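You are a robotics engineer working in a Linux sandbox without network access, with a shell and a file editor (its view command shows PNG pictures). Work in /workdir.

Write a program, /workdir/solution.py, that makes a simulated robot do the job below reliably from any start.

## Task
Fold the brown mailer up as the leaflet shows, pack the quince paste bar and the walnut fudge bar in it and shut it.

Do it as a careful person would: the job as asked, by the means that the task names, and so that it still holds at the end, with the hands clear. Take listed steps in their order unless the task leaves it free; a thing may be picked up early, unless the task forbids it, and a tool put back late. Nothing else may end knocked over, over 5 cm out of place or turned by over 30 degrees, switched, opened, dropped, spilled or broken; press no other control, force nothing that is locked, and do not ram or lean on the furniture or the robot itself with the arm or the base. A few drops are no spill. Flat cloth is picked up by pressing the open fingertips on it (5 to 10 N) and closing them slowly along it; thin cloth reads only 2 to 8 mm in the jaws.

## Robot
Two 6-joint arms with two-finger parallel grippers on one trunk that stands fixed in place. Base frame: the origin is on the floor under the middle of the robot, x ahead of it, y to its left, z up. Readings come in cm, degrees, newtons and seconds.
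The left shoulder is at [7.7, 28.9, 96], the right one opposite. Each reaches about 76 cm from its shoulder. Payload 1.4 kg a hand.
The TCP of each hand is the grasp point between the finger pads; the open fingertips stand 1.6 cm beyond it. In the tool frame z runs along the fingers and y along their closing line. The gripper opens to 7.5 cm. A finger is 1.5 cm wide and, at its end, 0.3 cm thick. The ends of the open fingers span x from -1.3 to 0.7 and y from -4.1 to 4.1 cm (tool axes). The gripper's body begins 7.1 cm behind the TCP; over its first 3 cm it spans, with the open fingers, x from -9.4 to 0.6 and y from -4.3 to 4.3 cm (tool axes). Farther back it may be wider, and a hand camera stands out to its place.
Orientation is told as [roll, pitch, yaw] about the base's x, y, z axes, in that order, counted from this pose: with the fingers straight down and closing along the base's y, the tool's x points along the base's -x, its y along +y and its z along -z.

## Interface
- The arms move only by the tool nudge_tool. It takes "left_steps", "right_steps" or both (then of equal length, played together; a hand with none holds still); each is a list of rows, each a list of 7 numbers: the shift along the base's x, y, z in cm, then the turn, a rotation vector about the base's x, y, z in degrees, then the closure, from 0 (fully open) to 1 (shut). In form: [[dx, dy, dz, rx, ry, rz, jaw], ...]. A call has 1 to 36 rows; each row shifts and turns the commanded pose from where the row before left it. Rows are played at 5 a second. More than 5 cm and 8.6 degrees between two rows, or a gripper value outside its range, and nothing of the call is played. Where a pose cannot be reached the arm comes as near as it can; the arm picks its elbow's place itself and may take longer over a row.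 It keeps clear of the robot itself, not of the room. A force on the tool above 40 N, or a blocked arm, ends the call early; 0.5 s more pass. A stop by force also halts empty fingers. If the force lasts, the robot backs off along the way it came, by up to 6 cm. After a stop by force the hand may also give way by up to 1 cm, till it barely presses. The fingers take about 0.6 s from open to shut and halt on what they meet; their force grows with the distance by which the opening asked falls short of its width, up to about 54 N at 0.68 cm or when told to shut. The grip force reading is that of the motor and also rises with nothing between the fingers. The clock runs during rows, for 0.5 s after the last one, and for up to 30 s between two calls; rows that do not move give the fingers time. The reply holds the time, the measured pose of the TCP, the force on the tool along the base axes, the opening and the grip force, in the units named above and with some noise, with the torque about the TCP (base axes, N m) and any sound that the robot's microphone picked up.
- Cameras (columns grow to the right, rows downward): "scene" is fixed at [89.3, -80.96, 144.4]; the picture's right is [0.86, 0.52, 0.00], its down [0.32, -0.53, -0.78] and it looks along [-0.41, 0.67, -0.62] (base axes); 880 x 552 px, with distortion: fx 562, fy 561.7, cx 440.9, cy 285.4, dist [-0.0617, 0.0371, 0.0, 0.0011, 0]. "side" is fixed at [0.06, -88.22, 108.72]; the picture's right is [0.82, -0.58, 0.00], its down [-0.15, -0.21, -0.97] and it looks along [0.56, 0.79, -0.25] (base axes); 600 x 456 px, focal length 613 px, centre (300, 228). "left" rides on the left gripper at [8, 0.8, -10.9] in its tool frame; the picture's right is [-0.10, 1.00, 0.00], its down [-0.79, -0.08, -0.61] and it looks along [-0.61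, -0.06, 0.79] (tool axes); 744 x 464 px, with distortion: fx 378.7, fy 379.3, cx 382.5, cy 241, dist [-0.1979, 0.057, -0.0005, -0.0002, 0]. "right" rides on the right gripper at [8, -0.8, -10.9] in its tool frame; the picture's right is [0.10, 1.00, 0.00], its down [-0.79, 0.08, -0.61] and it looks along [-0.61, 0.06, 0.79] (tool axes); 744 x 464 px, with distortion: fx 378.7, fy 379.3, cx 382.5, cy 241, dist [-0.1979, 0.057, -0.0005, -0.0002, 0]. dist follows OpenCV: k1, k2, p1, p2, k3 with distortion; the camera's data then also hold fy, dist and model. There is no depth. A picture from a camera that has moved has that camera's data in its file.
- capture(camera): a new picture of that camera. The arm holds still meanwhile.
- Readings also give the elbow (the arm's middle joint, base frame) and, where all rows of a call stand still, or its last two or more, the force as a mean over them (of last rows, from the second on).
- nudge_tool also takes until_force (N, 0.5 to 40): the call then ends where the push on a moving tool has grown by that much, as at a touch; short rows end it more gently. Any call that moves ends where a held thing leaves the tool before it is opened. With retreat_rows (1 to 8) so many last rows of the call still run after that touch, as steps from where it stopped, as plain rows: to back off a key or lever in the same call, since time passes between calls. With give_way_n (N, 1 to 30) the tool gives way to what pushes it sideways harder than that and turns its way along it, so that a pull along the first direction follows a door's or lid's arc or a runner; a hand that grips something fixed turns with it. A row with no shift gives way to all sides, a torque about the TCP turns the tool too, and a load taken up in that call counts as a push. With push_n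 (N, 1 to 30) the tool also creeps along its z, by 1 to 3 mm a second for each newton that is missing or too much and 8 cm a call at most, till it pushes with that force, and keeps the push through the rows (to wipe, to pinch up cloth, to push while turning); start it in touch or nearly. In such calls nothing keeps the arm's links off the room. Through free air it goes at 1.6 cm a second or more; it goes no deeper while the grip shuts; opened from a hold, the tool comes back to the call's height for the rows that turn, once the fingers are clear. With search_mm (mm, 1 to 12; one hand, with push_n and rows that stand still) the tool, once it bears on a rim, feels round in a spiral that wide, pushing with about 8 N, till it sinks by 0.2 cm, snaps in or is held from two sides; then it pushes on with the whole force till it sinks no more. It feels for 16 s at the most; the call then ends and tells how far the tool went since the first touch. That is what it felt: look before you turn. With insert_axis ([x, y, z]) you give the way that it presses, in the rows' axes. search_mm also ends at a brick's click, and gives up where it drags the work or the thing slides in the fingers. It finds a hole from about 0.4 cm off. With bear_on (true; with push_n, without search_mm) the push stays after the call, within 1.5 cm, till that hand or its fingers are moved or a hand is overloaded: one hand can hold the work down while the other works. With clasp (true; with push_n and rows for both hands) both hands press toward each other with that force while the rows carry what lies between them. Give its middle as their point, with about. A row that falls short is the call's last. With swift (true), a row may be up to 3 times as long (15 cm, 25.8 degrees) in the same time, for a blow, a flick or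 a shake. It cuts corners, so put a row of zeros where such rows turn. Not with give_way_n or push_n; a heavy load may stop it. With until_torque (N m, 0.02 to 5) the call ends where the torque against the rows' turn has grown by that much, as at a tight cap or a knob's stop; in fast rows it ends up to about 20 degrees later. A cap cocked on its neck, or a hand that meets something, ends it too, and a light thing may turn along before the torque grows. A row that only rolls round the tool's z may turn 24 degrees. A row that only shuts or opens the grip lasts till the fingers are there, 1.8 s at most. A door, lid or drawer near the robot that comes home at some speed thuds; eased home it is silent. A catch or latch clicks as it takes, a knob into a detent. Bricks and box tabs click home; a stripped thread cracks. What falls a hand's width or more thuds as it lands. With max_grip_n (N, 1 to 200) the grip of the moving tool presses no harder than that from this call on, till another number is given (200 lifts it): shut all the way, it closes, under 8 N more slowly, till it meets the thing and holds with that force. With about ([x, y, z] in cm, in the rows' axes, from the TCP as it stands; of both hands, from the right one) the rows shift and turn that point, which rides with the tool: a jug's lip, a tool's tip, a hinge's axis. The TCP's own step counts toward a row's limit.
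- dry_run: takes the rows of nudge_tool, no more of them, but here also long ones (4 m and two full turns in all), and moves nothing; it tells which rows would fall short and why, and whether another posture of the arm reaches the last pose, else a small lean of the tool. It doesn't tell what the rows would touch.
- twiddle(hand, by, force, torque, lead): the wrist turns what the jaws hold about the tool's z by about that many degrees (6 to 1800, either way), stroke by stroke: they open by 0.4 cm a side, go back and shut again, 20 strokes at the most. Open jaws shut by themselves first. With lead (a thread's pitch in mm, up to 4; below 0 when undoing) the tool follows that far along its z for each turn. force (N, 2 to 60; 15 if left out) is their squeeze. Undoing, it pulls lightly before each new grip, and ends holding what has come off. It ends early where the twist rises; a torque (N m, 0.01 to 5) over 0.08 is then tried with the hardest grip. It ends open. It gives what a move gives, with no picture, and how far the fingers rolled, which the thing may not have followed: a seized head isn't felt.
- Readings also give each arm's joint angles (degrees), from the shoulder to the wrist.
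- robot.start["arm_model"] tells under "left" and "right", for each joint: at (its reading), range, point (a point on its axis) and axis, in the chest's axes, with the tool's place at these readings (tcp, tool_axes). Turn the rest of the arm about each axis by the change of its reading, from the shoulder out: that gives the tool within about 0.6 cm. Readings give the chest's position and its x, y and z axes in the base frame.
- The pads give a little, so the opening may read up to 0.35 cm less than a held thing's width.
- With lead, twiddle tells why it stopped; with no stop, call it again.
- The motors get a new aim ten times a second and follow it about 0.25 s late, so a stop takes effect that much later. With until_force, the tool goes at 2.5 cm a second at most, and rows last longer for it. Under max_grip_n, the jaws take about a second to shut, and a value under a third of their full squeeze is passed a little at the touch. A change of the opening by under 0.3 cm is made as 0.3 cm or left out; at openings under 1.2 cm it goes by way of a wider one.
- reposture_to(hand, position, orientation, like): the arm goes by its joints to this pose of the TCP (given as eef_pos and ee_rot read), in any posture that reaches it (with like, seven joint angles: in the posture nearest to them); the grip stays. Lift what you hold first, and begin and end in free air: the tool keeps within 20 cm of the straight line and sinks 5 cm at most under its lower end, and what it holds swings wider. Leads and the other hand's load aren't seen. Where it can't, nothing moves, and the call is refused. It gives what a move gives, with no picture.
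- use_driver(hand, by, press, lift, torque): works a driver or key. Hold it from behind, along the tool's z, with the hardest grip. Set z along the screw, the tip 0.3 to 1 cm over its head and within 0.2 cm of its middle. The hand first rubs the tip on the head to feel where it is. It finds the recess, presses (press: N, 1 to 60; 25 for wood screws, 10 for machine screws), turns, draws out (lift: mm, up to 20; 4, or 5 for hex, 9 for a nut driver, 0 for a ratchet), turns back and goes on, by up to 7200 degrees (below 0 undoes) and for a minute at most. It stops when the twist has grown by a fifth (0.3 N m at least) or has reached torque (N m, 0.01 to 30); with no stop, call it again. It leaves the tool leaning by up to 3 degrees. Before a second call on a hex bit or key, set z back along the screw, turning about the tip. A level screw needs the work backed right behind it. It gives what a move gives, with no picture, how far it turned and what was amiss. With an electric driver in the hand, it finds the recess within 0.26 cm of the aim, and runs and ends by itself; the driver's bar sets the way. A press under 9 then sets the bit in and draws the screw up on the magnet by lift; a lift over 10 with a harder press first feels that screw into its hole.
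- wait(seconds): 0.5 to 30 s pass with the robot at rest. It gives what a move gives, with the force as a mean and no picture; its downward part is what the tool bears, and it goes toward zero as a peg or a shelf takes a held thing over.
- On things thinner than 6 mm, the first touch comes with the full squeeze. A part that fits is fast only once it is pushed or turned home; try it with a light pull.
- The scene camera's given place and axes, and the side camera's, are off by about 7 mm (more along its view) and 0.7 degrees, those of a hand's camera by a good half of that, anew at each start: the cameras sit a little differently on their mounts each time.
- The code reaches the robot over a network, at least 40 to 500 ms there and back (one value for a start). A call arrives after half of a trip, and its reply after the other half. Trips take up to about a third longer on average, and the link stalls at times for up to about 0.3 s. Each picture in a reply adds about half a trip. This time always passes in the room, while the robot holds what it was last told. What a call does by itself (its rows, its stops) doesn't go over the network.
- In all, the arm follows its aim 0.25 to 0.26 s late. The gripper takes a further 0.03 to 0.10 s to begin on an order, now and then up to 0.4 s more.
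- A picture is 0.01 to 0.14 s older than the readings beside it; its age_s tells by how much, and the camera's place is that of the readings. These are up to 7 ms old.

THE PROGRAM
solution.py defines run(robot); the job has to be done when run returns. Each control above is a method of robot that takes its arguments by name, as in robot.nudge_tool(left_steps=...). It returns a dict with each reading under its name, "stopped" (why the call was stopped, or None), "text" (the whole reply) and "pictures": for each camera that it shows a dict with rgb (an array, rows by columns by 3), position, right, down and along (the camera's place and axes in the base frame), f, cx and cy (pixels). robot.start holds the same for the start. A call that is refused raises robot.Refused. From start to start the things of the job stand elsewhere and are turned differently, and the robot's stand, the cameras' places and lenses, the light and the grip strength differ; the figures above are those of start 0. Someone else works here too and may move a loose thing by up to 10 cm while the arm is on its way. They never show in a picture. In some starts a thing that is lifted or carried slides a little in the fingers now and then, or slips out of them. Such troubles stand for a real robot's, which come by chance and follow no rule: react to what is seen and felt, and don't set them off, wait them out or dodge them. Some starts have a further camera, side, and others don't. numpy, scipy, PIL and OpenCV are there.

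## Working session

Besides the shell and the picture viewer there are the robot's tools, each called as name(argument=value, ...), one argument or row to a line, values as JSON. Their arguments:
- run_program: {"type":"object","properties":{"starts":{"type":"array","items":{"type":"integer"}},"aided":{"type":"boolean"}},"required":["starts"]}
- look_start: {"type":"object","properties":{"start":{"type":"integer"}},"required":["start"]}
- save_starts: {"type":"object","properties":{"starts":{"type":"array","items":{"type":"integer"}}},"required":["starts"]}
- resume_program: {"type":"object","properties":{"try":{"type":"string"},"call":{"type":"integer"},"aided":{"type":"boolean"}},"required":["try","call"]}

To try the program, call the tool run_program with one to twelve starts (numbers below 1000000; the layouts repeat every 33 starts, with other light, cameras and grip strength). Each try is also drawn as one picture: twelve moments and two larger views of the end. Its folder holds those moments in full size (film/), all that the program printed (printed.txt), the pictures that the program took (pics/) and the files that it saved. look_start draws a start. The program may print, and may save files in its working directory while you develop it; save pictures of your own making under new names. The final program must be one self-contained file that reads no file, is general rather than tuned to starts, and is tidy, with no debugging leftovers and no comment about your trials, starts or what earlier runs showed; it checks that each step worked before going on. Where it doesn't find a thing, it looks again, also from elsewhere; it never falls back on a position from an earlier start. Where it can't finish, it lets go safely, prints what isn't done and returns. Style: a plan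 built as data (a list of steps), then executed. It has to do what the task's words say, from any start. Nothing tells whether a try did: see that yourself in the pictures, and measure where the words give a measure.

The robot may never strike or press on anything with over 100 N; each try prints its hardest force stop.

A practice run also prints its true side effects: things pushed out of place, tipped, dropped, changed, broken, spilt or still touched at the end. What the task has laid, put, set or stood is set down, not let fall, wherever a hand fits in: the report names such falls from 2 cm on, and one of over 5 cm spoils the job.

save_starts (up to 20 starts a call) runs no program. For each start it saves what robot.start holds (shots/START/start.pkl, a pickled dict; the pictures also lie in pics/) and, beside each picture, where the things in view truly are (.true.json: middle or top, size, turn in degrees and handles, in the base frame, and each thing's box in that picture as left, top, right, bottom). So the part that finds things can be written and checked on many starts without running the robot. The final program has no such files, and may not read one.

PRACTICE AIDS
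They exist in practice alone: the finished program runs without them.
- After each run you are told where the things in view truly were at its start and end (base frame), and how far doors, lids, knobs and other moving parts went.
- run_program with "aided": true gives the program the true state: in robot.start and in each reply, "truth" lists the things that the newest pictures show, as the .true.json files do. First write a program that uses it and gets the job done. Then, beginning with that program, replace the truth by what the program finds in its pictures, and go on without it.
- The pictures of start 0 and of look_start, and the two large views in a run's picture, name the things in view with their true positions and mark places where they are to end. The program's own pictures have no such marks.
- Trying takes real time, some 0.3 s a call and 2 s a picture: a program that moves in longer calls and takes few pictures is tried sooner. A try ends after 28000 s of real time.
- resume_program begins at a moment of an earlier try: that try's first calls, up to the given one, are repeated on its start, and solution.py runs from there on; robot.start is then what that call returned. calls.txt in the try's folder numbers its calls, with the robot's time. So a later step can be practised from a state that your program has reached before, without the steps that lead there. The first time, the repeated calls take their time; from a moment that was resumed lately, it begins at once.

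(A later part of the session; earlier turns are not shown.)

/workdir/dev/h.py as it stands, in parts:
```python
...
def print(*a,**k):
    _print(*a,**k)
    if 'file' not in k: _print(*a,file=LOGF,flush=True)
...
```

run_program(
  starts=[22,0,8,13],
  aided=true,
)

```text
start 22: the program ran to its end; ended at 238 s after 140 calls; force stops 0; side effects: none; picture: runs/057_start22/film.png
truly, at the start (base frame, cm): brown mailer middle [42.1, -17.7, 74.1], turned 6.0 degrees; quince paste bar middle [35.1, 20.1, 74.9], turned -131.0 degrees; brown mailer inside top [42.0, -17.3, 74.3], turned 6.0 degrees; walnut fudge bar middle [43.0, -50.0, 74.8], turned -104.0 degrees; brown mailer left lid wing middle [30.0, -1.5, 74.1], turned to 0.0 degrees (shut 90.0, open 0.0); brown mailer tuck flap middle [39.6, 7.6, 74.1], turned to -0.0 degrees (shut 90.0, open 0.0); brown mailer left back ear middle [29.8, -10.3, 74.1], turned to 0.0 degrees (shut 90.0, open 0.0); brown mailer lid middle [40.4, -0.5, 74.1], turned to -0.0 degrees (shut 90.0, open 0.0); brown mailer back wall middle [41.2, -9.0, 74.1], turned to -0.0 degrees (shut 90.0, open 0.0); brown mailer left outer wall middle [29.7, -18.9, 74.1], turned to -0.0 degrees (shut 90.0, open 0.0); brown mailer left wall top middle [26.4, -19.2, 74.1], turned to -0.0 degrees (shut 90.0, open 0.0); brown mailer left inner wall middle [23.1, -19.6, 74.1], turned to -0.0 degrees (shut 90.0, open 0.0); brown mailer right lid wing middle [50.8, 0.5, 74.1], turned to 0.0 degrees (shut 90.0, open 0.0); brown mailer right back ear middle [52.7, -8.1, 74.1], turned to 0.0 degrees (shut 90.0, open 0.0); brown mailer left front ear middle [31.5, -27.3, 74.1], turned to -0.0 degrees (shut 90.0, open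 0.0); brown mailer front wall middle [42.9, -26.3, 74.1], turned to 0.0 degrees (shut 90.0, open 0.0)
truly, at the end (base frame, cm): brown mailer middle [40.0, -10.9, 74.1], turned 4.0 degrees; quince paste bar middle [43.6, 41.7, 74.9], turned 179.0 degrees; brown mailer inside top [39.9, -10.5, 74.3], turned 4.0 degrees; walnut fudge bar middle [43.0, -50.0, 74.8], turned -104.0 degrees; brown mailer tuck flap middle [38.8, 7.4, 89.2], turned to 16.6 degrees (shut 90.0, open 0.0); brown mailer left lid wing middle [28.7, 2.0, 82.7], turned to 0.1 degrees (shut 90.0, open 0.0); brown mailer lid middle [39.1, 2.6, 82.7], turned to 0.8 degrees (shut 90.0, open 0.0); brown mailer right lid wing middle [49.6, 3.2, 82.7], turned to 0.1 degrees (shut 90.0, open 0.0); brown mailer left front ear middle [29.0, -19.1, 76.4], turned to 0.0 degrees (shut 90.0, open 0.0); brown mailer left back ear middle [28.0, -4.0, 76.3], turned to 0.1 degrees (shut 90.0, open 0.0); brown mailer front wall middle [40.4, -18.5, 76.5], turned to 49.7 degrees (shut 90.0, open 0.0); brown mailer back wall middle [39.5, -3.2, 76.4], turned to 46.9 degrees (shut 90.0, open 0.0); brown mailer left outer wall middle [27.6, -11.7, 74.2], turned to 0.0 degrees (shut 90.0, open 0.0); brown mailer left wall top middle [24.2, -11.9, 74.2], turned to -0.0 degrees (shut 90.0, open 0.0); brown mailer left inner wall middle [20.9, -12.1, 74.2], turned to -0.0 degrees (shut 90.0, open 0.0); brown mailer right back ear middle [51.0, -2.6, 76.3], turned to 0.1 degrees (shut 90.0, open 0.0)
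truly, parts that move: brown mailer left lid wing turns from 90 (shut) to 0 (open) degrees: 0 at the start, 0 to 0.1 on the way, 0.1 at the end; brown mailer tuck flap turns from 90 (shut) to 0 (open) degrees: -0 at the start, -0 to 35.9 on the way, 16.6 at the end; brown mailer left back ear turns from 90 (shut) to 0 (open) degrees: 0 at the start, 0 to 0.1 on the way, 0.1 at the end; brown mailer lid turns from 90 (shut) to 0 (open) degrees: -0 at the start, -0 to 10 on the way, 0.8 at the end; brown mailer back wall turns from 90 (shut) to 0 (open) degrees: -0 at the start, -0 to 94.9 on the way, 46.9 at the end; brown mailer left outer wall turns from 90 (shut) to 0 (open) degrees: -0 at the start, -0 to -0 on the way, 0 at the end; brown mailer left wall top turns from 90 (shut) to 0 (open) degrees: -0 at the start, -0 to -0 on the way, -0 at the end; brown mailer left inner wall turns from 90 (shut) to 0 (open) degrees: -0 at the start, -0 to -0 on the way, -0 at the end
stand both walls upright: the right hand cannot reach [ 38.  -37.1  85. ]
stand both walls upright: the right hand cannot reach [ 38.  -37.1  85. ]
stand both walls upright: the right hand cannot reach [ 38.  -37.1  85. ]
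Not done: stand both walls upright; turn the mailer to face the robot; fold the left ears in; fold the right ears in; fold and lock the right side wall; fold and lock the left side wall; pack the quince paste bar; pack the walnut fudge bar; fold the left wing; fold the right wing; fold the tuck flap; shut the lid
END 6.3 call 140 t237 cpu10 pics 53 M(40.0,-10.9,74.1 y4 t0) err(-0.2 -0.2 -0.3) 
tries 6.2 6.3

start 0: the program ran to its end; ended at 213 s after 146 calls; force stops 0; side effects: none; picture: runs/057_start0/film.png
truly, at the start (base frame, cm): brown mailer middle [47.2, -0.8, 74.1], turned -54.0 degrees; quince paste bar middle [48.4, 34.0, 74.9], turned -13.0 degrees; brown mailer inside top [47.5, -0.6, 74.3], turned -54.0 degrees; walnut fudge bar middle [59.0, -49.2, 74.8], turned -31.0 degrees; brown mailer left inner wall middle [36.0, 14.6, 74.1], turned to 0.0 degrees (shut 90.0, open 0.0); brown mailer left wall top middle [37.9, 11.9, 74.1], turned to 0.0 degrees (shut 90.0, open 0.0); brown mailer left front ear middle [33.5, 3.4, 74.1], turned to -0.0 degrees (shut 90.0, open 0.0); brown mailer left outer wall middle [39.9, 9.2, 74.1], turned to -0.0 degrees (shut 90.0, open 0.0); brown mailer left back ear middle [47.4, 13.5, 74.1], turned to 0.0 degrees (shut 90.0, open 0.0); brown mailer front wall middle [40.2, -5.9, 74.1], turned to 0.0 degrees (shut 90.0, open 0.0); brown mailer back wall middle [54.3, 4.3, 74.1], turned to -0.0 degrees (shut 90.0, open 0.0); brown mailer left lid wing middle [55.1, 17.8, 74.1], turned to 0.0 degrees (shut 90.0, open 0.0); brown mailer lid middle [61.2, 9.3, 74.1], turned to -0.0 degrees (shut 90.0, open 0.0); brown mailer right front ear middle [47.0, -15.2, 74.1], turned to -0.0 degrees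 (shut 90.0, open 0.0); brown mailer right outer wall middle [54.5, -10.9, 74.1], turned to -0.0 degrees (shut 90.0, open 0.0); brown mailer right back ear middle [60.9, -5.1, 74.1], turned to 0.0 degrees (shut 90.0, open 0.0)
truly, at the end (base frame, cm): brown mailer middle [43.5, -8.3, 74.2], turned -14.0 degrees; quince paste bar middle [42.3, 41.8, 74.9], turned -1.0 degrees; brown mailer inside top [43.6, -7.9, 74.3], turned -14.0 degrees; walnut fudge bar middle [41.4, -41.3, 74.8], turned 0.0 degrees; brown mailer left lid wing middle [37.6, 11.0, 74.2], turned to 0.0 degrees (shut 90.0, open 0.0); brown mailer left back ear middle [34.5, 2.8, 74.2], turned to 0.0 degrees (shut 90.0, open 0.0); brown mailer lid middle [47.7, 8.4, 74.1], turned to 0.0 degrees (shut 90.0, open 0.0); brown mailer front wall middle [41.4, -16.7, 74.1], turned to 0.0 degrees (shut 90.0, open 0.0); brown mailer left front ear middle [30.3, -13.8, 74.2], turned to 0.1 degrees (shut 90.0, open 0.0); brown mailer left wall top middle [28.2, -4.5, 74.2], turned to -0.0 degrees (shut 90.0, open 0.0); brown mailer left inner wall middle [25.0, -3.7, 74.2], turned to 0.0 degrees (shut 90.0, open 0.0); brown mailer left outer wall middle [31.5, -5.3, 74.2], turned to 0.0 degrees (shut 90.0, open 0.0); brown mailer tuck flap middle [49.7, 16.4, 74.1], turned to 0.0 degrees (shut 90.0, open 0.0); brown mailer back wall middle [45.6, 0.2, 74.2], turned to -0.0 degrees (shut 90.0, open 0.0); brown mailer right front ear middle [52.6, -19.4, 74.2], turned to 0.0 degrees (shut 90.0, open 0.0); brown mailer right lid wing middle [57.9, 6.0, 74.2], turned to 0.0 degrees (shut 90.0, open 0.0)
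truly, parts that move: brown mailer left inner wall turns from 90 (shut) to 0 (open) degrees: 0 at the start, 0 to 0 on the way, 0 at the end; brown mailer left wall top turns from 90 (shut) to 0 (open) degrees: 0 at the start, 0 to 0 on the way, -0 at the end; brown mailer left front ear turns from 90 (shut) to 0 (open) degrees: -0 at the start, -0 to 0.1 on the way, 0.1 at the end; brown mailer left outer wall turns from 90 (shut) to 0 (open) degrees: -0 at the start, -0 to -0 on the way, 0 at the end; brown mailer left back ear turns from 90 (shut) to 0 (open) degrees: 0 at the start, 0 to 0 on the way, 0 at the end; brown mailer front wall turns from 90 (shut) to 0 (open) degrees: 0 at the start, 0 to 0 on the way, 0 at the end; brown mailer back wall turns from 90 (shut) to 0 (open) degrees: -0 at the start, -0 to -0 on the way, -0 at the end; brown mailer left lid wing turns from 90 (shut) to 0 (open) degrees: 0 at the start, 0 to 0 on the way, 0 at the end
clear the quince paste bar out of the way: the quince paste bar is not in the jaws
Not done: lay the blank crosswise; raise the front wall; raise the back wall; stand both walls upright; turn the mailer to face the robot; fold the left ears in; fold the right ears in; fold and lock the right side wall; fold and lock the left side wall; pack the quince paste bar; pack the walnut fudge bar; fold the left wing; fold the right wing; fold the tuck flap; shut the lid
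END 3.7 call 146 t212 cpu16 pics 76 M(43.5,-8.3,74.2 y-14 t0) err(1.1 -0.1 -0.1) 
tries 1.2 3.2 3.3 3.4 3.5 3.6 3.7

start 8: the program ran to its end; ended at 287 s after 235 calls; force stops 0; side effects: none; picture: runs/057_start8/film.png
truly, at the start (base frame, cm): brown mailer middle [49.9, -20.4, 74.1], turned 150.0 degrees; quince paste bar middle [48.0, 17.8, 74.9], turned 82.0 degrees; brown mailer inside top [49.7, -20.7, 74.3], turned 150.0 degrees; walnut fudge bar middle [55.3, -56.3, 74.8], turned -24.0 degrees; brown mailer tuck flap middle [37.2, -42.4, 74.1], turned to -0.0 degrees (shut 90.0, open 0.0); brown mailer right lid wing middle [32.2, -30.1, 74.1], turned to 0.0 degrees (shut 90.0, open 0.0); brown mailer lid middle [41.3, -35.3, 74.1], turned to -0.0 degrees (shut 90.0, open 0.0); brown mailer left lid wing middle [50.3, -40.6, 74.1], turned to 0.0 degrees (shut 90.0, open 0.0); brown mailer right back ear middle [35.7, -22.0, 74.1], turned to 0.0 degrees (shut 90.0, open 0.0); brown mailer back wall middle [45.5, -27.9, 74.1], turned to -0.0 degrees (shut 90.0, open 0.0)
truly, at the end (base frame, cm): brown mailer middle [44.5, 9.1, 74.2], turned 169.0 degrees; quince paste bar middle [43.9, 41.5, 74.9], turned 179.0 degrees; brown mailer inside top [44.4, 8.7, 74.3], turned 169.0 degrees; walnut fudge bar middle [55.3, -56.3, 74.8], turned -24.0 degrees; brown mailer right lid wing middle [30.9, -5.9, 74.2], turned to 0.0 degrees (shut 90.0, open 0.0); brown mailer tuck flap middle [39.6, -15.9, 74.2], turned to 0.0 degrees (shut 90.0, open 0.0); brown mailer lid middle [41.2, -7.9, 74.2], turned to 0.0 degrees (shut 90.0, open 0.0); brown mailer right front ear middle [34.9, 19.7, 74.2], turned to 0.0 degrees (shut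 90.0, open 0.0); brown mailer right back ear middle [31.6, 2.9, 74.2], turned to 0.1 degrees (shut 90.0, open 0.0); brown mailer back wall middle [42.8, 0.5, 74.1], turned to -0.0 degrees (shut 90.0, open 0.0); brown mailer front wall middle [46.2, 17.6, 74.2], turned to -0.0 degrees (shut 90.0, open 0.0); brown mailer left lid wing middle [51.4, -9.9, 74.2], turned to 0.0 degrees (shut 90.0, open 0.0); brown mailer right wall top middle [29.0, 12.1, 74.2], turned to -0.0 degrees (shut 90.0, open 0.0); brown mailer right outer wall middle [32.3, 11.5, 74.2], turned to 0.0 degrees (shut 90.0, open 0.0); brown mailer right inner wall middle [25.8, 12.8, 74.2], turned to -0.0 degrees (shut 90.0, open 0.0); brown mailer left back ear middle [54.1, -1.6, 74.2], turned to 0.1 degrees (shut 90.0, open 0.0)
truly, parts that move: brown mailer tuck flap turns from 90 (shut) to 0 (open) degrees: -0 at the start, -0 to -0 on the way, 0 at the end; brown mailer right lid wing turns from 90 (shut) to 0 (open) degrees: 0 at the start, 0 to 0 on the way, 0 at the end; brown mailer lid turns from 90 (shut) to 0 (open) degrees: -0 at the start, -0 to -0 on the way, 0 at the end; brown mailer left lid wing turns from 90 (shut) to 0 (open) degrees: 0 at the start, 0 to 0 on the way, 0 at the end; brown mailer right back ear turns from 90 (shut) to 0 (open) degrees: 0 at the start, 0 to 0.1 on the way, 0.1 at the end; brown mailer back wall turns from 90 (shut) to 0 (open) degrees: -0 at the start, -0 to -0 on the way, -0 at the end; brown mailer right outer wall turns from 90 (shut) to 0 (open) degrees: -0 at the start, -0 to 0.1 on the way, 0 at the end; brown mailer right wall top turns from 90 (shut) to 0 (open) degrees: -0 at the start, -0 to -0 on the way, -0 at the end
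clear the quince paste bar out of the way: the move was cut short (left hand out of reach, approached as far as the arm can: row 6 (row 6: the arm would meet the robot's body; short by 2.1 cm and 3.0 degrees))
clear the quince paste bar out of the way: the move was cut short (left hand out of reach, approached as far as the arm can: row 6 (row 6: the arm would meet the robot's body; short by 1.6 cm and 2.0 degrees))
clear the quince paste bar out of the way: the move was cut short (left hand out of reach, approached as far as the arm can: row 6 (row 6: the arm would meet the robot's body; short by 2.1 cm and 3.0 degrees))
clear the quince paste bar out of the way: the move was cut short (left hand out of reach, approached as far as the arm can: row 6 (row 6: the arm would meet the robot's body; short by 0.5 cm and 1.0 degrees))
lay the blank crosswise: the move was cut short (stopped in row 12 (left hand): the arm was blocked (hand on something outside); the commanded pose is now the measured one)
Not done: lay the blank crosswise; raise the front wall; raise the back wall; stand both walls upright; turn the mailer to face the robot; fold the left ears in; fold the right ears in; fold and lock the right side wall; fold and lock the left side wall; pack the quince paste bar; pack the walnut fudge bar; fold the left wing; fold the right wing; fold the tuck flap; shut the lid
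END 3.7 call 235 t286 cpu34 pics 131 M(44.5,9.1,74.2 y169 t0) err(-0.7 0.1 0.8) 
tries 1.2 1.3 1.4 1.5 3.2 3.3 3.4 3.5 3.6 3.7

start 13: the program ran to its end; ended at 210 s after 127 calls; force stops 4, the hardest at 40 N; side effects: none; picture: runs/057_start13/film.png
truly, at the start (base frame, cm): brown mailer middle [31.6, -9.7, 74.1], turned -90.0 degrees; quince paste bar middle [41.9, 22.3, 74.9], turned 25.0 degrees; brown mailer inside top [32.0, -9.7, 74.3], turned -90.0 degrees; walnut fudge bar middle [41.9, -42.3, 74.8], turned -134.0 degrees; brown mailer left front ear middle [23.0, 1.8, 74.1], turned to -0.0 degrees (shut 90.0, open 0.0); brown mailer left wall top middle [31.5, 6.1, 74.1], turned to 0.0 degrees (shut 90.0, open 0.0); brown mailer left outer wall middle [31.5, 2.7, 74.1], turned to -0.0 degrees (shut 90.0, open 0.0); brown mailer left inner wall middle [31.5, 9.4, 74.1], turned to 0.0 degrees (shut 90.0, open 0.0); brown mailer left back ear middle [40.1, 1.8, 74.1], turned to 0.0 degrees (shut 90.0, open 0.0); brown mailer front wall middle [22.9, -9.7, 74.1], turned to 0.0 degrees (shut 90.0, open 0.0); brown mailer back wall middle [40.3, -9.7, 74.1], turned to -0.0 degrees (shut 90.0, open 0.0); neck gasket middle [27.6, -81.0, 74.3], turned -90.0 degrees; brown mailer left lid wing middle [48.9, 0.8, 74.1], turned to 0.0 degrees (shut 90.0, open 0.0); level sleeve middle [47.6, -75.0, 77.5], turned -90.0 degrees; riser tube middle [47.6, -81.0, 83.6], turned -90.0 degrees; brown mailer right front ear middle [23.0, -21.2, 74.1], turned to -0.0 degrees (shut 90.0, open 0.0)
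truly, at the end (base frame, cm): brown mailer middle [33.4, -8.4, 74.2], turned -76.0 degrees; quince paste bar middle [43.2, 41.2, 74.9], turned 0.0 degrees; brown mailer inside top [33.8, -8.3, 74.3], turned -76.0 degrees; walnut fudge bar middle [43.0, -41.8, 74.8], turned -179.0 degrees; brown mailer right inner wall middle [38.1, -27.0, 74.2], turned to -0.0 degrees (shut 90.0, open 0.0); brown mailer right front ear middle [27.9, -21.7, 74.2], turned to 0.1 degrees (shut 90.0, open 0.0); brown mailer right wall top middle [37.3, -23.7, 74.2], turned to -0.0 degrees (shut 90.0, open 0.0); brown mailer right outer wall middle [36.5, -20.5, 74.2], turned to 0.0 degrees (shut 90.0, open 0.0); brown mailer right back ear middle [44.6, -17.5, 74.2], turned to 0.0 degrees (shut 90.0, open 0.0); brown mailer front wall middle [25.0, -10.6, 74.2], turned to -0.0 degrees (shut 90.0, open 0.0); brown mailer left inner wall middle [28.7, 10.1, 74.2], turned to 0.0 degrees (shut 90.0, open 0.0); brown mailer left wall top middle [29.6, 6.9, 74.2], turned to 0.0 degrees (shut 90.0, open 0.0); brown mailer left outer wall middle [30.4, 3.6, 74.2], turned to 0.0 degrees (shut 90.0, open 0.0); brown mailer left back ear middle [38.9, 4.8, 74.2], turned to 0.0 degrees (shut 90.0, open 0.0); brown mailer back wall middle [41.9, -6.3, 74.2], turned to -0.0 degrees (shut 90.0, open 0.0); brown mailer left front ear middle [22.3, 0.6, 74.2], turned to 0.2 degrees (shut 90.0, open 0.0)
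truly, parts that move: brown mailer left front ear turns from 90 (shut) to 0 (open) degrees: -0 at the start, -0 to 0.2 on the way, 0.2 at the end; brown mailer left wall top turns from 90 (shut) to 0 (open) degrees: 0 at the start, 0 to 0 on the way, 0 at the end; brown mailer left outer wall turns from 90 (shut) to 0 (open) degrees: -0 at the start, -0 to 0.3 on the way, 0 at the end; brown mailer left inner wall turns from 90 (shut) to 0 (open) degrees: 0 at the start, 0 to 0 on the way, 0 at the end; brown mailer left back ear turns from 90 (shut) to 0 (open) degrees: 0 at the start, 0 to 0 on the way, 0 at the end; brown mailer front wall turns from 90 (shut) to 0 (open) degrees: 0 at the start, 0 to 0 on the way, -0 at the end; brown mailer back wall turns from 90 (shut) to 0 (open) degrees: -0 at the start, -0 to -0 on the way, -0 at the end; brown mailer left lid wing turns from 90 (shut) to 0 (open) degrees: 0 at the start, 0 to 0 on the way, 0 at the end
lay the blank crosswise: the move was cut short (stopped in row 10 (right hand): the force on the tool passed its limit at 40 N (the readings are from after the stop); the commanded pose is now the measured one)
lay the blank crosswise: the move was cut short (stopped in row 15 (right hand): the force on the tool passed its limit at 40 N (the readings are from after the stop); the commanded pose is now the measured one)
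lay the blank crosswise: the move was cut short (stopped in row 11 (right hand): the force on the tool passed its limit at 40 N (the readings are from after the stop); the commanded pose is now the measured one)
lay the blank crosswise: the move was cut short (stopped in row 11 (right hand): the force on the tool passed its limit at 40 N (the readings are from after the stop); the commanded pose is now the measured one)
lay the blank crosswise: the left hand cannot reach [ 27.6  -1.8 104. ]
Not done: lay the blank crosswise; raise the front wall; raise the back wall; stand both walls upright; turn the mailer to face the robot; fold the left ears in; fold the right ears in; fold and lock the right side wall; fold and lock the left side wall; pack the quince paste bar; pack the walnut fudge bar; fold the left wing; fold the right wing; fold the tuck flap; shut the lid
END 3.5 call 127 t209 cpu11 pics 54 M(33.4,-8.4,74.2 y-76 t0) err(-0.2 -0.6 76.0) 
tries 3.2 3.3 3.4 3.5
```

```bash
cd /workdir; ls runs/057_start22 runs/057_start22/pics | head -30; cat runs/057_start22/log.txt | cut -c1-170 | head -150
```

```text
runs/057_start22:
calls.txt
film
film.png
log.txt
looks.pkl
pics
printed.txt
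snaps.pkl
solution.py

runs/057_start22/pics:
000_left.json
000_left.png
000_right.json
000_right.png
000_scene.json
000_scene.png
000_side.json
000_side.png
002_scene.json
002_scene.png
003_left.json
003_left.png
004_right.json
004_right.png
007_left.json
007_left.png
008_right.json
008_right.png
== 0.1 find the mailer call 0 t0 M(42.1,-17.7,74.1 y6 t0) err(-42.1 17.7 -6.0) 
  1 survey l(32.9 23.3 27.4) r(33.1 -23.2 27.4) M(42.1,-17.7,74.1 y6 t0)
 look#0 4 slr True 816/879 err(-0.0 -0.0 -0.2)  | 
  5 survey l(-1.7 29.1 14.1) r(-4.8 -0.7 14.1) 
 look#1 7 lr True 327/329 err(-0.2 -0.0 -0.1)  | 
  8 survey l(0.2 26.0 10.0) r(-2.3 2.0 9.9) 
 look#2 10 lr True 304/312 err(-0.2 -0.1 -0.0)  | 
  11 survey l(4.4 27.6 8.7) r(1.4 -0.4 8.9) 
 look#3 13 lr True 301/303 err(-0.3 -0.1 -0.0)  | 
  14 survey l(2.9 29.7 15.1) r(-0.8 -2.2 15.1) 
 look#4 16 lr True 357/390 err(-0.3 -0.1 -0.0)  | 
  17 survey l(-0.5 27.1 8.9) r(-3.4 0.9 9.0) 
 look#5 19 lr True 380/417 err(-0.2 -0.1 -0.1)  | 
  20 stand_back l(-6.6 29.3 28.7) r(-11.1 -11.9 28.9) 
 look#6 23 slr True 820/899 err(-0.2 -0.1 -0.1)  | 
== 1.1 clear the quince paste bar out of the way call 23 t27 M(42.1,-17.7,74.1 y6 t0) err(-0.2 -0.1 -0.1) 
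 bar quince [13, 14, 15] [35.2 19.4 49.5] err [ 0.1 -0.7  0.5]
 bar quince [13, 14, 15] [35.2 19.4 49.5] err [ 0.1 -0.7  0.5]
  24 take_bar l(-7.3 33.6 9.4) 
 bar quince [16] [34.3 19.9 49.5] err [-0.8 -0.2  0.5]
  26 take_bar l(-3.8 38.6 0.5) 
  27 take_bar l(-3.9 38.5 0.3)w4.5 
    quince paste bar [34.8 20.3 76.2] y-131 t1
  28 take_bar l(-4.0 38.6 1.6)w4.5 
    quince paste bar [43.7 41.7 76.1] y180 t1
  29 clear_bar l(6.8 59.4 1.5)e(-0.4 0.0 -0.4)w4.5 
    quince paste bar [43.6 41.7 75. ] y179 t0
  30 set_bar_down l(6.7 59.4 0.3)e(-0.5 0.0 -0.0)w4.5 
  31 set_bar_down l(6.7 59.4 0.3)e(-0.5 -0.0 -0.2) 
  32 set_bar_down l(7.1 59.5 9.4) 
  33 stand_back l(-6.7 29.3 28.8) r(-10.9 -11.8 29.1) 
 look#7 36 slr True 817/895 err(-0.2 -0.1 -0.1)  | 
== 2.1 clear the walnut fudge bar out of the way call 36 t57 M(42.1,-17.7,74.1 y6 t0) err(-0.2 -0.1 -0.1) 
 bar walnut [17, 18, 19] None err None
  37 find_bar l(-2.1 57.3 24.6) r(-10.3 -20.2 24.6) 
 bar walnut [20, 21, 22] [ 43.1 -50.6  75.8] err [ 0.1 -0.6 -0.2]
  41 stand_back l(-6.4 29.2 28.8) r(-11.0 -11.8 29.1) 
 look#8 44 slr True 820/898 err(-0.2 -0.1 -0.1)  | 
== 3.1 lay the blank crosswise call 44 t68 M(42.1,-17.7,74.1 y6 t0) err(-0.2 -0.1 -0.1) 
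  45 drag_blank l(0.6 7.8 8.6)w2.7 r(-0.5 -8.1 8.3) 
 look#9 48 slr True 519/541 err(-0.1 -0.1 -0.2)  | 
  49 drag_blank l(0.4 8.0 0.9) r(-0.5 -8.0 0.8) 
  50 drag_blank l(-0.7 16.5 0.8)e(0.0 -0.4 0.5)F(0 -5 10) r(-2.7 0.5 0.9)e(0.5 -0.6 0.6)F(1 -5 8) M(40.0,-11.1,74.1 y3 t0)
  51 ease_off l(-0.9 16.6 6.5) r(-2.8 0.3 7.0) 
  52 stand_back l(-8.7 20.7 28.8) r(-8.8 -20.8 29.0) 
 look#10 55 slr True 815/915 err(-0.2 -0.1 -0.2)  | 
== 4.1 raise the front wall call 55 t84 M(40.0,-10.9,74.2 y4 t0) err(-0.2 -0.1 -0.2) 
  56 raise_front_wall l(-2.8 5.9 10.2)w2.6 
  57 hold_down l(-2.9 2.2 1.2) 
  58 hold_down l(-3.0 2.4 0.4)F(-1 0 23) 
  59 pry r(-2.8 -13.3 6.3) 
  60 pry r(-3.1 -13.1 0.9) 
  61 pry r(-3.2 -11.4 0.1)F(1 -14 4) l(-2.9 2.4 0.5)F(-1 8 23) 
  62 pry r(-3.2 -10.4 3.6)F(0 -14 4) l(-2.9 2.3 0.5)F(0 8 23) fwall=34
  63 pry r(-3.6 -12.7 3.6)e(-0.5 -0.2 0.1) l(-3.1 2.4 0.4)F(0 1 24) fwall=14
 look#11 66 slr True 300/319 err(-0.3 -0.1 -0.2)  | 
  67 slip_under r(-2.8 -13.6 0.3) 
  68 slip_under r(-3.4 -10.6 0.6)e(-0.4 0.6 0.3) 
  69 slip_under r(-2.9 -10.4 0.6) fwall=16
  70 slip_under r(-3.0 -10.1 0.3) 
  71 raise_front_wall r(-3.1 -9.6 1.8) fwall=31
  72 raise_front_wall r(-3.1 -9.1 2.6)e(-0.1 0.1 -0.5)F(2 -0 -5) fwall=40
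  73 raise_front_wall r(-3.1 -8.3 3.6)e(-0.1 -0.3 -0.5)F(0 -3 -6) fwall=53
  74 raise_front_wall r(-3.0 -6.6 4.6)F(2 -4 -3) fwall=79
  75 raise_front_wall r(-3.0 -5.2 5.0)F(1 -5 -1) fwall=95
  76 raise_front_wall r(-3.1 -5.0 5.0) fwall=98
  77 raise_front_wall r(-3.0 -9.5 3.0) fwall=50
  78 ease_off r(-2.9 -15.6 8.1) l(-3.1 5.8 8.9)e(-0.2 0.4 -0.6) 
  79 stand_back l(-7.8 22.4 29.0) r(-10.8 -18.9 28.9) 
 look#12 82 slr True 909/1001 err(-0.2 -0.1 -0.2)  | 
== 5.1 raise the back wall call 82 t134 M(40.0,-10.9,74.1 y4 t0) err(-0.2 -0.1 -0.2) 
  83 raise_back_wall r(0.2 -6.0 13.0) l(0.2 32.0 12.0) 
  84 raise_back_wall r(0.1 10.1 9.0) 
  85 hold_down r(-2.9 17.3 1.3) 
  86 hold_down r(-2.9 17.2 0.7)e(0.1 -0.3 0.4)F(-1 -2 25) 
  87 pry l(-3.0 29.9 5.9) 
  88 pry l(-3.1 29.5 0.9) 
  89 pry l(-3.1 28.3 0.1)F(-1 15 3) r(-2.9 17.2 0.7)e(0.1 -0.3 0.4)F(-1 -10 23) 
  90 pry l(-3.1 27.3 3.3)F(-0 14 5) r(-2.9 17.2 0.7)e(0.1 -0.3 0.4)F(-1 -11 24) tuck=36
  91 pry l(-3.4 29.5 3.1) r(-3.1 17.2 0.6)F(-0 -2 24) tuck=15
 look#13 94 slr True 417/486 err(-0.3 0.1 -0.1)  | 
  95 ease_off r(-2.9 16.6 8.3) 
  96 hold_down r(-3.3 -2.0 0.9) 
  97 hold_down r(-3.2 -2.1 0.5)e(-0.2 -0.6 0.2)F(-1 -3 25) 
  98 slip_under l(-2.8 30.0 0.2) 
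  99 slip_under l(-3.4 27.2 0.5) tuck=17
  100 slip_under l(-3.1 26.1 0.5) lid=2 tuck=19
  101 slip_under l(-3.1 26.0 0.2)e(-0.1 0.8 -0.1)F(-2 10 6) lid=0 tuck=24
  103 raise_back_wall l(-3.0 2.6 18.4) bwall=92 lid=9 tuck=19
  104 raise_back_wall l(-3.0 19.6 19.7) bwall=43 lid=1 tuck=17
  105 raise_back_wall l(-3.1 22.4 3.3) 
  106 raise_back_wall l(-2.8 14.2 3.0) 
  107 raise_back_wall l(-2.6 8.5 4.4)e(0.4 -0.9 1.6) bwall=60
  108 raise_back_wall l(-2.9 8.2 4.0)e(0.1 -0.4 0.3) 
  109 raise_back_wall l(-3.0 7.7 4.1) bwall=66
  110 raise_back_wall l(-3.0 6.7 4.2)e(-0.0 0.3 -0.5) bwall=78
  111 raise_back_wall l(-3.1 5.6 4.3)e(-0.1 0.4 -0.5)F(-1 5 1) bwall=92
  112 raise_back_wall l(-3.1 5.4 4.4) bwall=95
  113 raise_back_wall l(-3.0 9.5 2.8) bwall=55
  114 ease_off l(-3.1 14.7 3.6) r(-3.3 -5.3 9.2) bwall=47
  115 raise_back_wall l(-3.0 28.5 8.9) 
  116 stand_back l(-7.8 22.2 29.0) r(-10.9 -19.1 29.1) 
 look#14 119 slr True 860/1047 err(-0.2 -0.2 -0.4)  | 
== 6.1 stand both walls upright call 119 t213 M(40.0,-10.9,74.1 y4 t0) err(-0.2 -0.2 -0.4) 
  119 squeeze_walls r(-10.8 -18.9 29.1) l(-8.0 22.4 29.0) 
stand both walls upright: the right hand cannot reach [ 38.  -37.1  85. ]
  120 let_go l(-7.9 22.5 29.1) 
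  121 let_go l(-9.3 26.1 36.0) 
  122 let_go r(-11.0 -19.0 29.1) 
  122 let_go r(-11.0 -19.0 29.1) 
  123 stand_back l(-8.0 22.3 28.8) r(-10.4 -19.1 29.0) 
 look#15 126 slr True 844/1049 err(-0.2 -0.2 -0.3)  | 
== 6.2 stand both walls upright call 126 t221 M(40.0,-10.9,74.1 y4 t0) err(-0.2 -0.2 -0.3) 
  126 squeeze_walls r(-10.5 -19.1 29.0) l(-8.0 22.2 28.8) 
stand both walls upright: the right hand cannot reach [ 38.  -37.1  85. ]
  127 let_go l(-8.0 22.2 28.7) 
  128 let_go l(-9.4 25.8 35.9) 
  129 let_go r(-10.4 -19.3 28.9) 
  129 let_go r(-10.4 -19.3 28.9) 
  130 stand_back l(-7.9 22.3 28.8) r(-10.4 -19.0 28.8) 
 look#16 133 slr True 850/1054 err(-0.2 -0.2 -0.3)  | 
== 6.3 stand both walls upright call 133 t229 M(40.0,-10.9,74.1 y4 t0) err(-0.2 -0.2 -0.3) 
  133 squeeze_walls r(-10.4 -19.0 28.8) l(-7.9 22.3 28.8) 
stand both walls upright: the right hand cannot reach [ 38.  -37.1  85. ]
  134 let_go l(-7.9 22.3 28.6) 
  135 let_go l(-9.1 25.8 35.8) 
  136 let_go r(-10.2 -19.0 28.6) 
  136 let_go r(-10.2 -19.0 28.6) 
  137 stand_back l(-8.1 22.4 28.9) r(-10.5 -18.9 28.8) 
 look#17 140 slr True 845/1052 err(-0.2 -0.2 -0.3)  | 
Not done: stand both walls upright; turn the mailer to face the robot; fold the left ears in; fold the right ears in; fold and lock the right side wall; fold and lock the
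END 6.3 call 140 t237 cpu10 pics 53 M(40.0,-10.9,74.1 y4 t0) err(-0.2 -0.2 -0.3) 
tries 6.2 6.3
```

```bash
cd /workdir; cat runs/057_start0/log.txt | cut -c1-170 | grep -v "survey\|stand_back" | head -90
```

```text
== 0.1 find the mailer call 0 t0 M(47.2,-0.8,74.1 y-54 t0) err(-47.2 0.8 54.0) 
 look#0 4 slr True 927/1013 err(1.1 -0.3 -0.1)  | 
 look#1 7 lr True 428/451 err(0.8 -0.2 0.0)  | 
 look#2 10 lr True 351/349 err(0.9 -0.2 -0.0)  | 
 look#3 13 lr True 346/345 err(0.8 -0.2 0.1)  | 
 look#4 16 lr True 459/510 err(0.8 -0.1 0.1)  | 
 look#5 19 lr True 429/482 err(0.9 -0.2 0.1)  | 
 look#6 23 slr True 867/936 err(1.0 -0.1 -0.0)  | 
== 1.1 clear the quince paste bar out of the way call 23 t26 M(47.2,-0.8,74.1 y-54 t0) err(1.0 -0.1 -0.0) 
 bar quince [13, 14, 15] [ 49.3  32.8 -18. ] err [ 0.9 -1.2 -5. ]
 bar quince [13, 14, 15] [ 49.3  32.8 -18. ] err [ 0.9 -1.2 -5. ]
  24 take_bar l(-31.6 17.2 9.3) 
 bar quince [16] [ 49.   34.4 -12.8] err [0.6 0.4 0.2]
    quince paste bar [43.  29.6 74.9] y-13 t0
  26 take_bar l(-28.1 21.6 2.3)e(-0.0 0.1 1.8)F(-3 -2 10) 
  27 take_bar l(-28.2 21.1 0.5) 
  28 take_bar l(-28.2 21.1 1.7) 
clear the quince paste bar out of the way: the quince paste bar is not in the jaws
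  29 let_go l(-28.2 21.1 1.7) 
  30 let_go l(-30.6 19.0 8.7)e(-0.3 -0.4 -0.5) 
  31 let_go r(10.0 -21.2 29.2) 
  31 let_go r(10.0 -21.2 29.2) 
 look#7 35 slr True 867/941 err(1.0 -0.2 -0.0)  | 
== 1.2 clear the quince paste bar out of the way call 35 t51 M(47.2,-0.8,74.1 y-54 t0) err(1.0 -0.2 -0.0) 
 bar quince [17, 18, 19] [ 44.1  28.4 -13.5] err [ 1.  -1.5 -0.5]
 bar quince [17, 18, 19] [ 44.1  28.4 -13.5] err [ 1.  -1.5 -0.5]
  36 take_bar l(-30.8 10.3 9.4) 
 bar quince [20] [ 43.8  30.3 -12.8] err [0.6 0.4 0.2]
  38 take_bar l(-28.0 14.8 0.4) 
  39 take_bar l(-28.0 14.8 0.4)w4.5 
    quince paste bar [42.6 30.2 75.8] y-13 t1
  40 take_bar l(-28.4 14.2 1.3)e(-0.5 -0.5 -0.5)w4.5 
    quince paste bar [42.1 41.8 75.5] y-1 t1
  41 clear_bar l(-38.1 20.7 1.5)e(-0.3 -0.3 -0.4)w4.5 
    quince paste bar [42.3 41.8 74.9] y-1 t0
  42 set_bar_down l(-38.0 21.0 0.8)F(0 -1 6)w4.5 
  43 set_bar_down l(-38.0 20.8 0.7) 
  44 set_bar_down l(-38.0 20.8 9.3) 
 look#8 48 slr True 865/943 err(1.0 -0.1 -0.0)  | 
== 2.1 clear the walnut fudge bar out of the way call 48 t76 M(47.2,-0.8,74.1 y-54 t0) err(1.0 -0.1 -0.0) 
 bar walnut [21, 22, 23] None err None
  49 find_bar l(-40.9 11.4 24.3)e(-0.2 -0.2 -0.4) r(22.0 -33.9 24.7) 
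 bar walnut [24, 25, 26] [ 60.1 -49.7 -31.5] err [ 1.1 -0.5 -0.5]
 bar walnut [21, 22, 23] None err None
  53 find_bar l(-41.0 11.5 24.3)e(-0.3 -0.2 -0.4) r(22.0 -33.9 24.7) 
 bar walnut [27, 28, 29] [ 60.1 -49.7 -30.8] err [ 1.1 -0.5  0.2]
  57 take_bar r(40.9 -21.1 9.9) 
 bar walnut [30] [ 60.2 -49.8 -30.8] err [ 1.2 -0.6  0.2]
  59 take_bar r(46.7 -19.0 0.7) 
  60 take_bar r(46.8 -19.1 0.7)w4.3 
    walnut fudge bar [ 58.3 -48.9  74.9] y-31 t1
  61 take_bar r(46.0 -19.5 0.6)e(-0.6 -0.5 -1.2)w4.3 
    walnut fudge bar [ 41.2 -41.2  75.7] y0 t1
  62 clear_bar r(29.6 -28.8 1.2)e(-0.6 -0.5 -0.6)w4.3 
    walnut fudge bar [ 41.4 -41.3  74.9] y0 t0
  63 set_bar_down r(29.8 -28.6 0.4)w4.3 
  64 set_bar_down r(29.8 -28.6 0.4) 
  65 set_bar_down r(30.0 -28.5 9.4) 
 look#9 69 slr True 861/941 err(1.0 -0.1 -0.0)  | 
== 3.1 lay the blank crosswise call 69 t110 M(47.2,-0.8,74.1 y-54 t0) err(1.0 -0.1 -0.0) 
  70 drag_blank l(-3.5 7.3 8.7)w2.9 r(3.5 -7.4 8.3)w2.8 
 look#10 73 slr True 655/658 err(1.0 -0.1 -0.1)  | 
  74 drag_blank l(-3.8 7.1 1.1) r(3.6 -7.2 0.7) 
  75 drag_blank l(-3.5 -6.4 1.1)e(0.9 1.3 0.8)F(0 4 10) r(11.4 -10.1 0.8)e(-0.0 0.1 0.5)F(-4 1 9) M(44.3,-6.7,74.1 y-26 t0)
  76 ease_off l(-3.6 -6.3 6.8) r(11.2 -10.1 6.8) 
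 look#11 80 slr True 785/929 err(1.1 -0.1 0.3)  | 
== 3.2 lay the blank crosswise call 80 t128 M(44.2,-6.7,74.2 y-26 t0) err(1.1 -0.1 0.3) 
  81 drag_blank l(-1.4 7.7 8.6)e(0.4 -0.1 0.3)w3.6 r(1.7 -7.7 8.1)w3.6 
 look#12 84 slr True 589/602 err(1.1 -0.2 0.3)  | 
  85 drag_blank l(-1.8 7.8 0.9) r(1.6 -7.8 0.8) 
  86 drag_blank l(-4.6 4.1 1.0)e(1.6 0.7 0.7)F(5 4 8) r(2.9 -8.6 0.8)e(-0.9 0.5 0.5)F(-8 1 14) M(44.0,-7.5,74.1 y-21 t0)
  87 ease_off l(-4.5 4.2 6.9) r(2.9 -8.7 6.7) 
 look#13 91 slr True 767/932 err(1.0 -0.2 0.4)  | 
== 3.3 lay the blank crosswise call 91 t143 M(44.0,-7.5,74.2 y-21 t0) err(1.0 -0.2 0.4) 
  92 drag_blank l(-1.2 7.8 8.5)w3.3 r(1.2 -7.9 8.3)w3.4 
 look#14 95 slr True 543/559 err(1.0 -0.2 0.5)  | 
  96 drag_blank l(-1.4 7.9 0.9) r(1.2 -7.9 0.7) 
  97 drag_blank l(-4.1 5.4 1.0)e(1.5 0.5 0.7)F(6 3 8) r(1.9 -8.3 0.8)e(-0.8 0.5 0.5)F(-8 1 15) M(43.9,-7.8,74.1 y-18 t0)
  98 ease_off l(-4.0 5.7 6.7) r(1.9 -8.2 6.6) 
 look#15 102 slr True 768/940 err(1.0 -0.2 -0.4)  | 
== 3.4 lay the blank crosswise call 102 t157 M(43.9,-7.8,74.2 y-18 t0) err(1.0 -0.2 -0.4) 
  103 drag_blank l(-0.9 7.7 8.5)w3.6 r(1.1 -8.1 8.1)w3.6 
 look#16 106 slr True 538/552 err(1.1 -0.2 -0.3)  | 
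  107 drag_blank l(-1.3 7.8 0.9) r(1.2 -8.0 0.7) 
  108 drag_blank l(-3.5 6.0 1.0)e(1.7 0.5 0.7)F(6 2 8) r(1.7 -8.3 0.8)e(-0.4 0.3 0.5)F(-8 0 14) 
  109 ease_off l(-3.5 6.2 6.6) r(1.7 -8.2 6.4) 
 look#17 113 slr True 779/958 err(1.0 -0.2 0.3)  | 
== 3.5 lay the blank crosswise call 113 t170 M(43.8,-8.0,74.2 y-17 t0) err(1.0 -0.2 0.3) 
  114 drag_blank l(-0.7 7.7 8.5)e(0.4 -0.3 0.2)w3.1 r(1.1 -8.0 8.3)w3.4 
 look#18 117 slr True 542/557 err(1.0 -0.2 0.4)  | 
```

```bash
cd /workdir; cat runs/057_start8/log.txt | cut -c1-190 | grep -v "survey\|stand_back\|let_go\|EXTRA" | sed -n '7,16p;38,95p'; echo; cat runs/057_start13/log.txt | cut -c1-190 | grep -v "survey\|stand_back\|EXTRA" | sed -n '/== 3.1/,/== 3.3/p'
```

```text
 look#5 19 lr True 307/361 err(-0.3 0.0 0.6)  | 
 look#6 23 slr True 690/809 err(-0.2 -0.1 0.6)  | 
== 1.1 clear the quince paste bar out of the way call 23 t26 M(49.9,-20.4,74.1 y150 t0) err(-0.2 -0.1 0.6) 
 bar quince [13, 14, 15] None err None
  24 find_bar l(43.0 -43.8 24.5) r(4.8 23.9 24.7) 
 bar quince [16, 17, 18] None err None
  28 find_bar l(35.9 -35.6 24.6) r(8.3 13.4 24.7) 
 bar quince [19, 20, 21] [24.6 32.3 -2.2] err [-23.4  14.5 -84.2]
 bar quince [13, 14, 15] None err None
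  32 find_bar l(43.0 -43.9 24.6) r(4.8 23.9 24.8) 
 bar quince [43, 44, 45] None err None
  76 find_bar l(36.1 -35.7 24.7) r(8.4 13.5 24.6) 
 bar quince [46, 47, 48] [24.9 35.5 -3.8] err [-23.1  17.7 -85.8]
 bar quince [40, 41, 42] None err None
  80 find_bar l(43.2 -44.1 24.6) r(5.1 23.9 24.7) 
 bar quince [49, 50, 51] None err None
  84 find_bar l(36.0 -35.8 24.6) r(8.4 13.5 24.6) 
 bar quince [52, 53, 54] [24.5 34.4  9. ] err [-23.5  16.6 -73. ]
  88 take_bar l(47.6 -33.2 14.6) 
clear the quince paste bar out of the way: the move was cut short (left hand out of reach, approached as far as the arm can: row 6 (row 6: the arm would meet the robot's body; short by 2.1 c
 look#9 97 slr True 664/805 err(-0.2 -0.1 0.5)  | 
== 1.4 clear the quince paste bar out of the way call 97 t108 M(49.9,-20.4,74.1 y150 t0) err(-0.2 -0.1 0.5) 
 bar quince [55, 56, 57] None err None
  98 find_bar l(43.0 -43.9 24.4) r(5.1 23.9 24.8) 
 bar quince [58, 59, 60] None err None
  102 find_bar l(36.0 -35.7 24.6) r(8.5 13.6 24.6) 
 bar quince [61, 62, 63] [24.4 32.4 -9. ] err [-23.6  14.6  89. ]
 bar quince [55, 56, 57] None err None
  106 find_bar l(43.2 -43.9 24.7) r(5.0 24.0 24.7) 
 bar quince [64, 65, 66] None err None
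  110 find_bar l(35.8 -35.7 24.7) r(8.4 13.6 24.6) 
 bar quince [67, 68, 69] [24.4 32.1 -3.8] err [-23.6  14.3 -85.8]
  114 take_bar l(48.7 -32.0 13.8) 
clear the quince paste bar out of the way: the move was cut short (left hand out of reach, approached as far as the arm can: row 6 (row 6: the arm would meet the robot's body; short by 0.5 c
 look#10 123 slr True 680/806 err(-0.1 -0.1 0.5)  | 
== 1.5 clear the quince paste bar out of the way call 123 t137 M(49.9,-20.4,74.1 y150 t0) err(-0.1 -0.1 0.5) 
 bar quince [70, 71, 72] None err None
  124 find_bar l(42.9 -43.9 24.5) r(5.0 23.8 24.9) 
 bar quince [73, 74, 75] None err None
  128 find_bar l(36.0 -35.5 24.5) r(8.4 13.6 24.7) 
 bar quince [76, 77, 78] [24.8 34.9  0. ] err [-23.2  17.1 -82. ]
 bar quince [70, 71, 72] None err None
  132 find_bar l(43.0 -43.8 24.6) r(5.1 23.9 24.7) 
 bar quince [79, 80, 81] [47.1 18.5 83.2] err [-0.9  0.7  1.2]
  136 take_bar l(23.9 -38.2 9.6) 
 bar quince [82] [47.3 18.5 82.5] err [-0.7  0.7  0.5]
  138 take_bar l(21.4 -32.6 0.6) 
  139 take_bar l(21.4 -32.6 0.4)w4.5 
    quince paste bar [47.5 17.9 75.7] y82 t1
  140 take_bar l(21.8 -32.5 1.2)e(0.5 0.3 -0.7)w4.5 
    quince paste bar [43.8 41.3 75.7] y179 t1
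  141 clear_bar l(37.1 -50.5 1.1)e(0.4 0.6 -0.8)w4.5 
    quince paste bar [43.9 41.5 75. ] y179 t0
  142 set_bar_down l(37.1 -50.7 0.3)e(0.5 0.3 -0.0)w4.5 
  143 set_bar_down l(37.1 -50.8 0.3)e(0.4 0.3 -0.2) 
  144 set_bar_down l(36.8 -51.0 9.3) 
 look#11 148 slr True 680/801 err(-0.2 -0.1 0.6)  | 
== 2.1 clear the walnut fudge bar out of the way call 148 t176 M(49.9,-20.4,74.1 y150 t0) err(-0.2 -0.1 0.6) 
 bar walnut [83, 84, 85] [ 55.  -55.3 -21.8] err [-0.3  1.   2.2]
 look#12 152 slr True 671/799 err(-0.2 -0.1 0.6)  | 
== 3.1 lay the blank crosswise call 152 t179 M(49.9,-20.4,74.1 y150 t0) err(-0.2 -0.1 0.6) 
  153 drag_blank l(42.4 -41.5 24.6) r(3.1 2.6 8.3) 
 look#13 156 slr True 625/644 err(-0.3 0.0 0.6)  | 
  157 drag_blank r(3.0 2.7 0.9) 
  159 drag_blank r(22.1 -19.4 1.2)e(-1.1 0.3 0.9)F(-4 4 12) M(46.1,3.6,74.1 y142 t0)
  160 ease_off r(22.0 -19.2 6.8) 
 look#14 164 slr True 674/863 err(-0.5 -0.1 1.0)  | 
== 3.2 lay the blank crosswise call 164 t199 M(46.1,3.6,74.1 y142 t0) err(-0.5 -0.1 1.0) 

== 3.1 lay the blank crosswise call 49 t91 M(31.6,-9.7,74.1 y-90 t0) err(0.1 0.2 0.3) 
  50 drag_blank l(-5.5 5.8 8.5)w2.8 r(5.6 -6.0 8.2)w2.7 
 look#9 53 slr True 638/657 err(0.0 0.3 0.2)  | 
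  54 drag_blank l(-5.4 5.4 0.9) r(5.9 -6.0 0.8)F(0 -1 5) 
  55 drag_blank l(-6.1 4.6 1.2) r(5.9 -6.2 0.8) 
lay the blank crosswise: the move was cut short (stopped in row 10 (right hand): the force on the tool passed its limit at 40 N (the readings are from after the stop); the commanded pose is 
  56 let_go l(-6.4 4.3 1.0)e(-0.3 -0.3 -0.2) 
  57 let_go l(-11.2 2.7 6.8)e(-0.6 -0.9 -0.9) 
  58 let_go r(5.8 -6.3 0.8) 
  59 let_go r(10.9 -6.2 7.3)e(0.5 0.6 -0.1) 
 look#10 65 slr True 936/939 err(0.1 0.2 0.1)  | 
== 3.2 lay the blank crosswise call 65 t114 M(31.7,-9.6,74.2 y-89 t0) err(0.1 0.2 0.1) 
  66 drag_blank l(-5.5 5.7 8.5)w3.9 r(5.6 -5.9 8.3)w3.8 
 look#11 69 slr True 654/670 err(0.0 0.3 0.1)  | 
  70 drag_blank l(-5.5 5.5 0.8) r(5.7 -6.0 0.8) 
  71 drag_blank l(-7.0 1.9 1.2) r(5.8 -5.5 0.9) M(31.9,-9.3,74.2 y-85 t0)
lay the blank crosswise: the move was cut short (stopped in row 15 (right hand): the force on the tool passed its limit at 40 N (the readings are from after the stop); the commanded pose is 
  72 let_go l(-7.4 1.5 0.9)e(-0.4 -0.5 -0.4) 
  73 let_go l(-12.2 -0.2 6.9)e(-0.7 -1.0 -0.9) 
  74 let_go r(6.0 -5.1 0.8) 
  75 let_go r(11.3 -4.3 7.0)e(0.7 1.0 -0.3) M(32.2,-9.4,74.2 y-85 t0)
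 look#12 81 slr True 936/940 err(0.0 0.3 0.6)  | 
== 3.3 lay the blank crosswise call 81 t138 M(32.2,-9.4,74.2 y-85 t0) err(0.0 0.3 0.6) 
```

```bash
cd /workdir; sed -n '55,56p' runs/057_start13/calls.txt | cut -c1-900; ls runs/057_start13/film; python3 - <<'EOF'
import cv2,glob,numpy as np
fs=sorted(glob.glob('runs/057_start13/pics/05[1-3]_*.png'))+sorted(glob.glob('runs/057_start13/film/*'))[6:7]
ims=[cv2.resize(cv2.imread(f),(744,464)) for f in fs]
cv2.imwrite('view/s.jpg',np.vstack([np.hstack(ims[:2]),np.hstack(ims[2:4])])); print(fs)
EOF
```

```text
55 102.2 s nudge_tool
56 104.0 s nudge_tool
00_0s.png
01_18s.png
02_39s.png
03_59s.png
04_77s.png
05_91s.png
06_113s.png
07_126s.png
08_143s.png
09_162s.png
10_189s.png
11_210s.pngTraceback (most recent call last):
  File "<stdin>", line 4, in <module>
    return _nx.concatenate(arrs, 1, dtype=dtype, casting=casting)
           ~~~~~~~~~~~~~~~^^^^^^^^^^^^^^^^^^^^^^^^^^^^^^^^^^^^^^^
ValueError: need at least one array to concatenate
```

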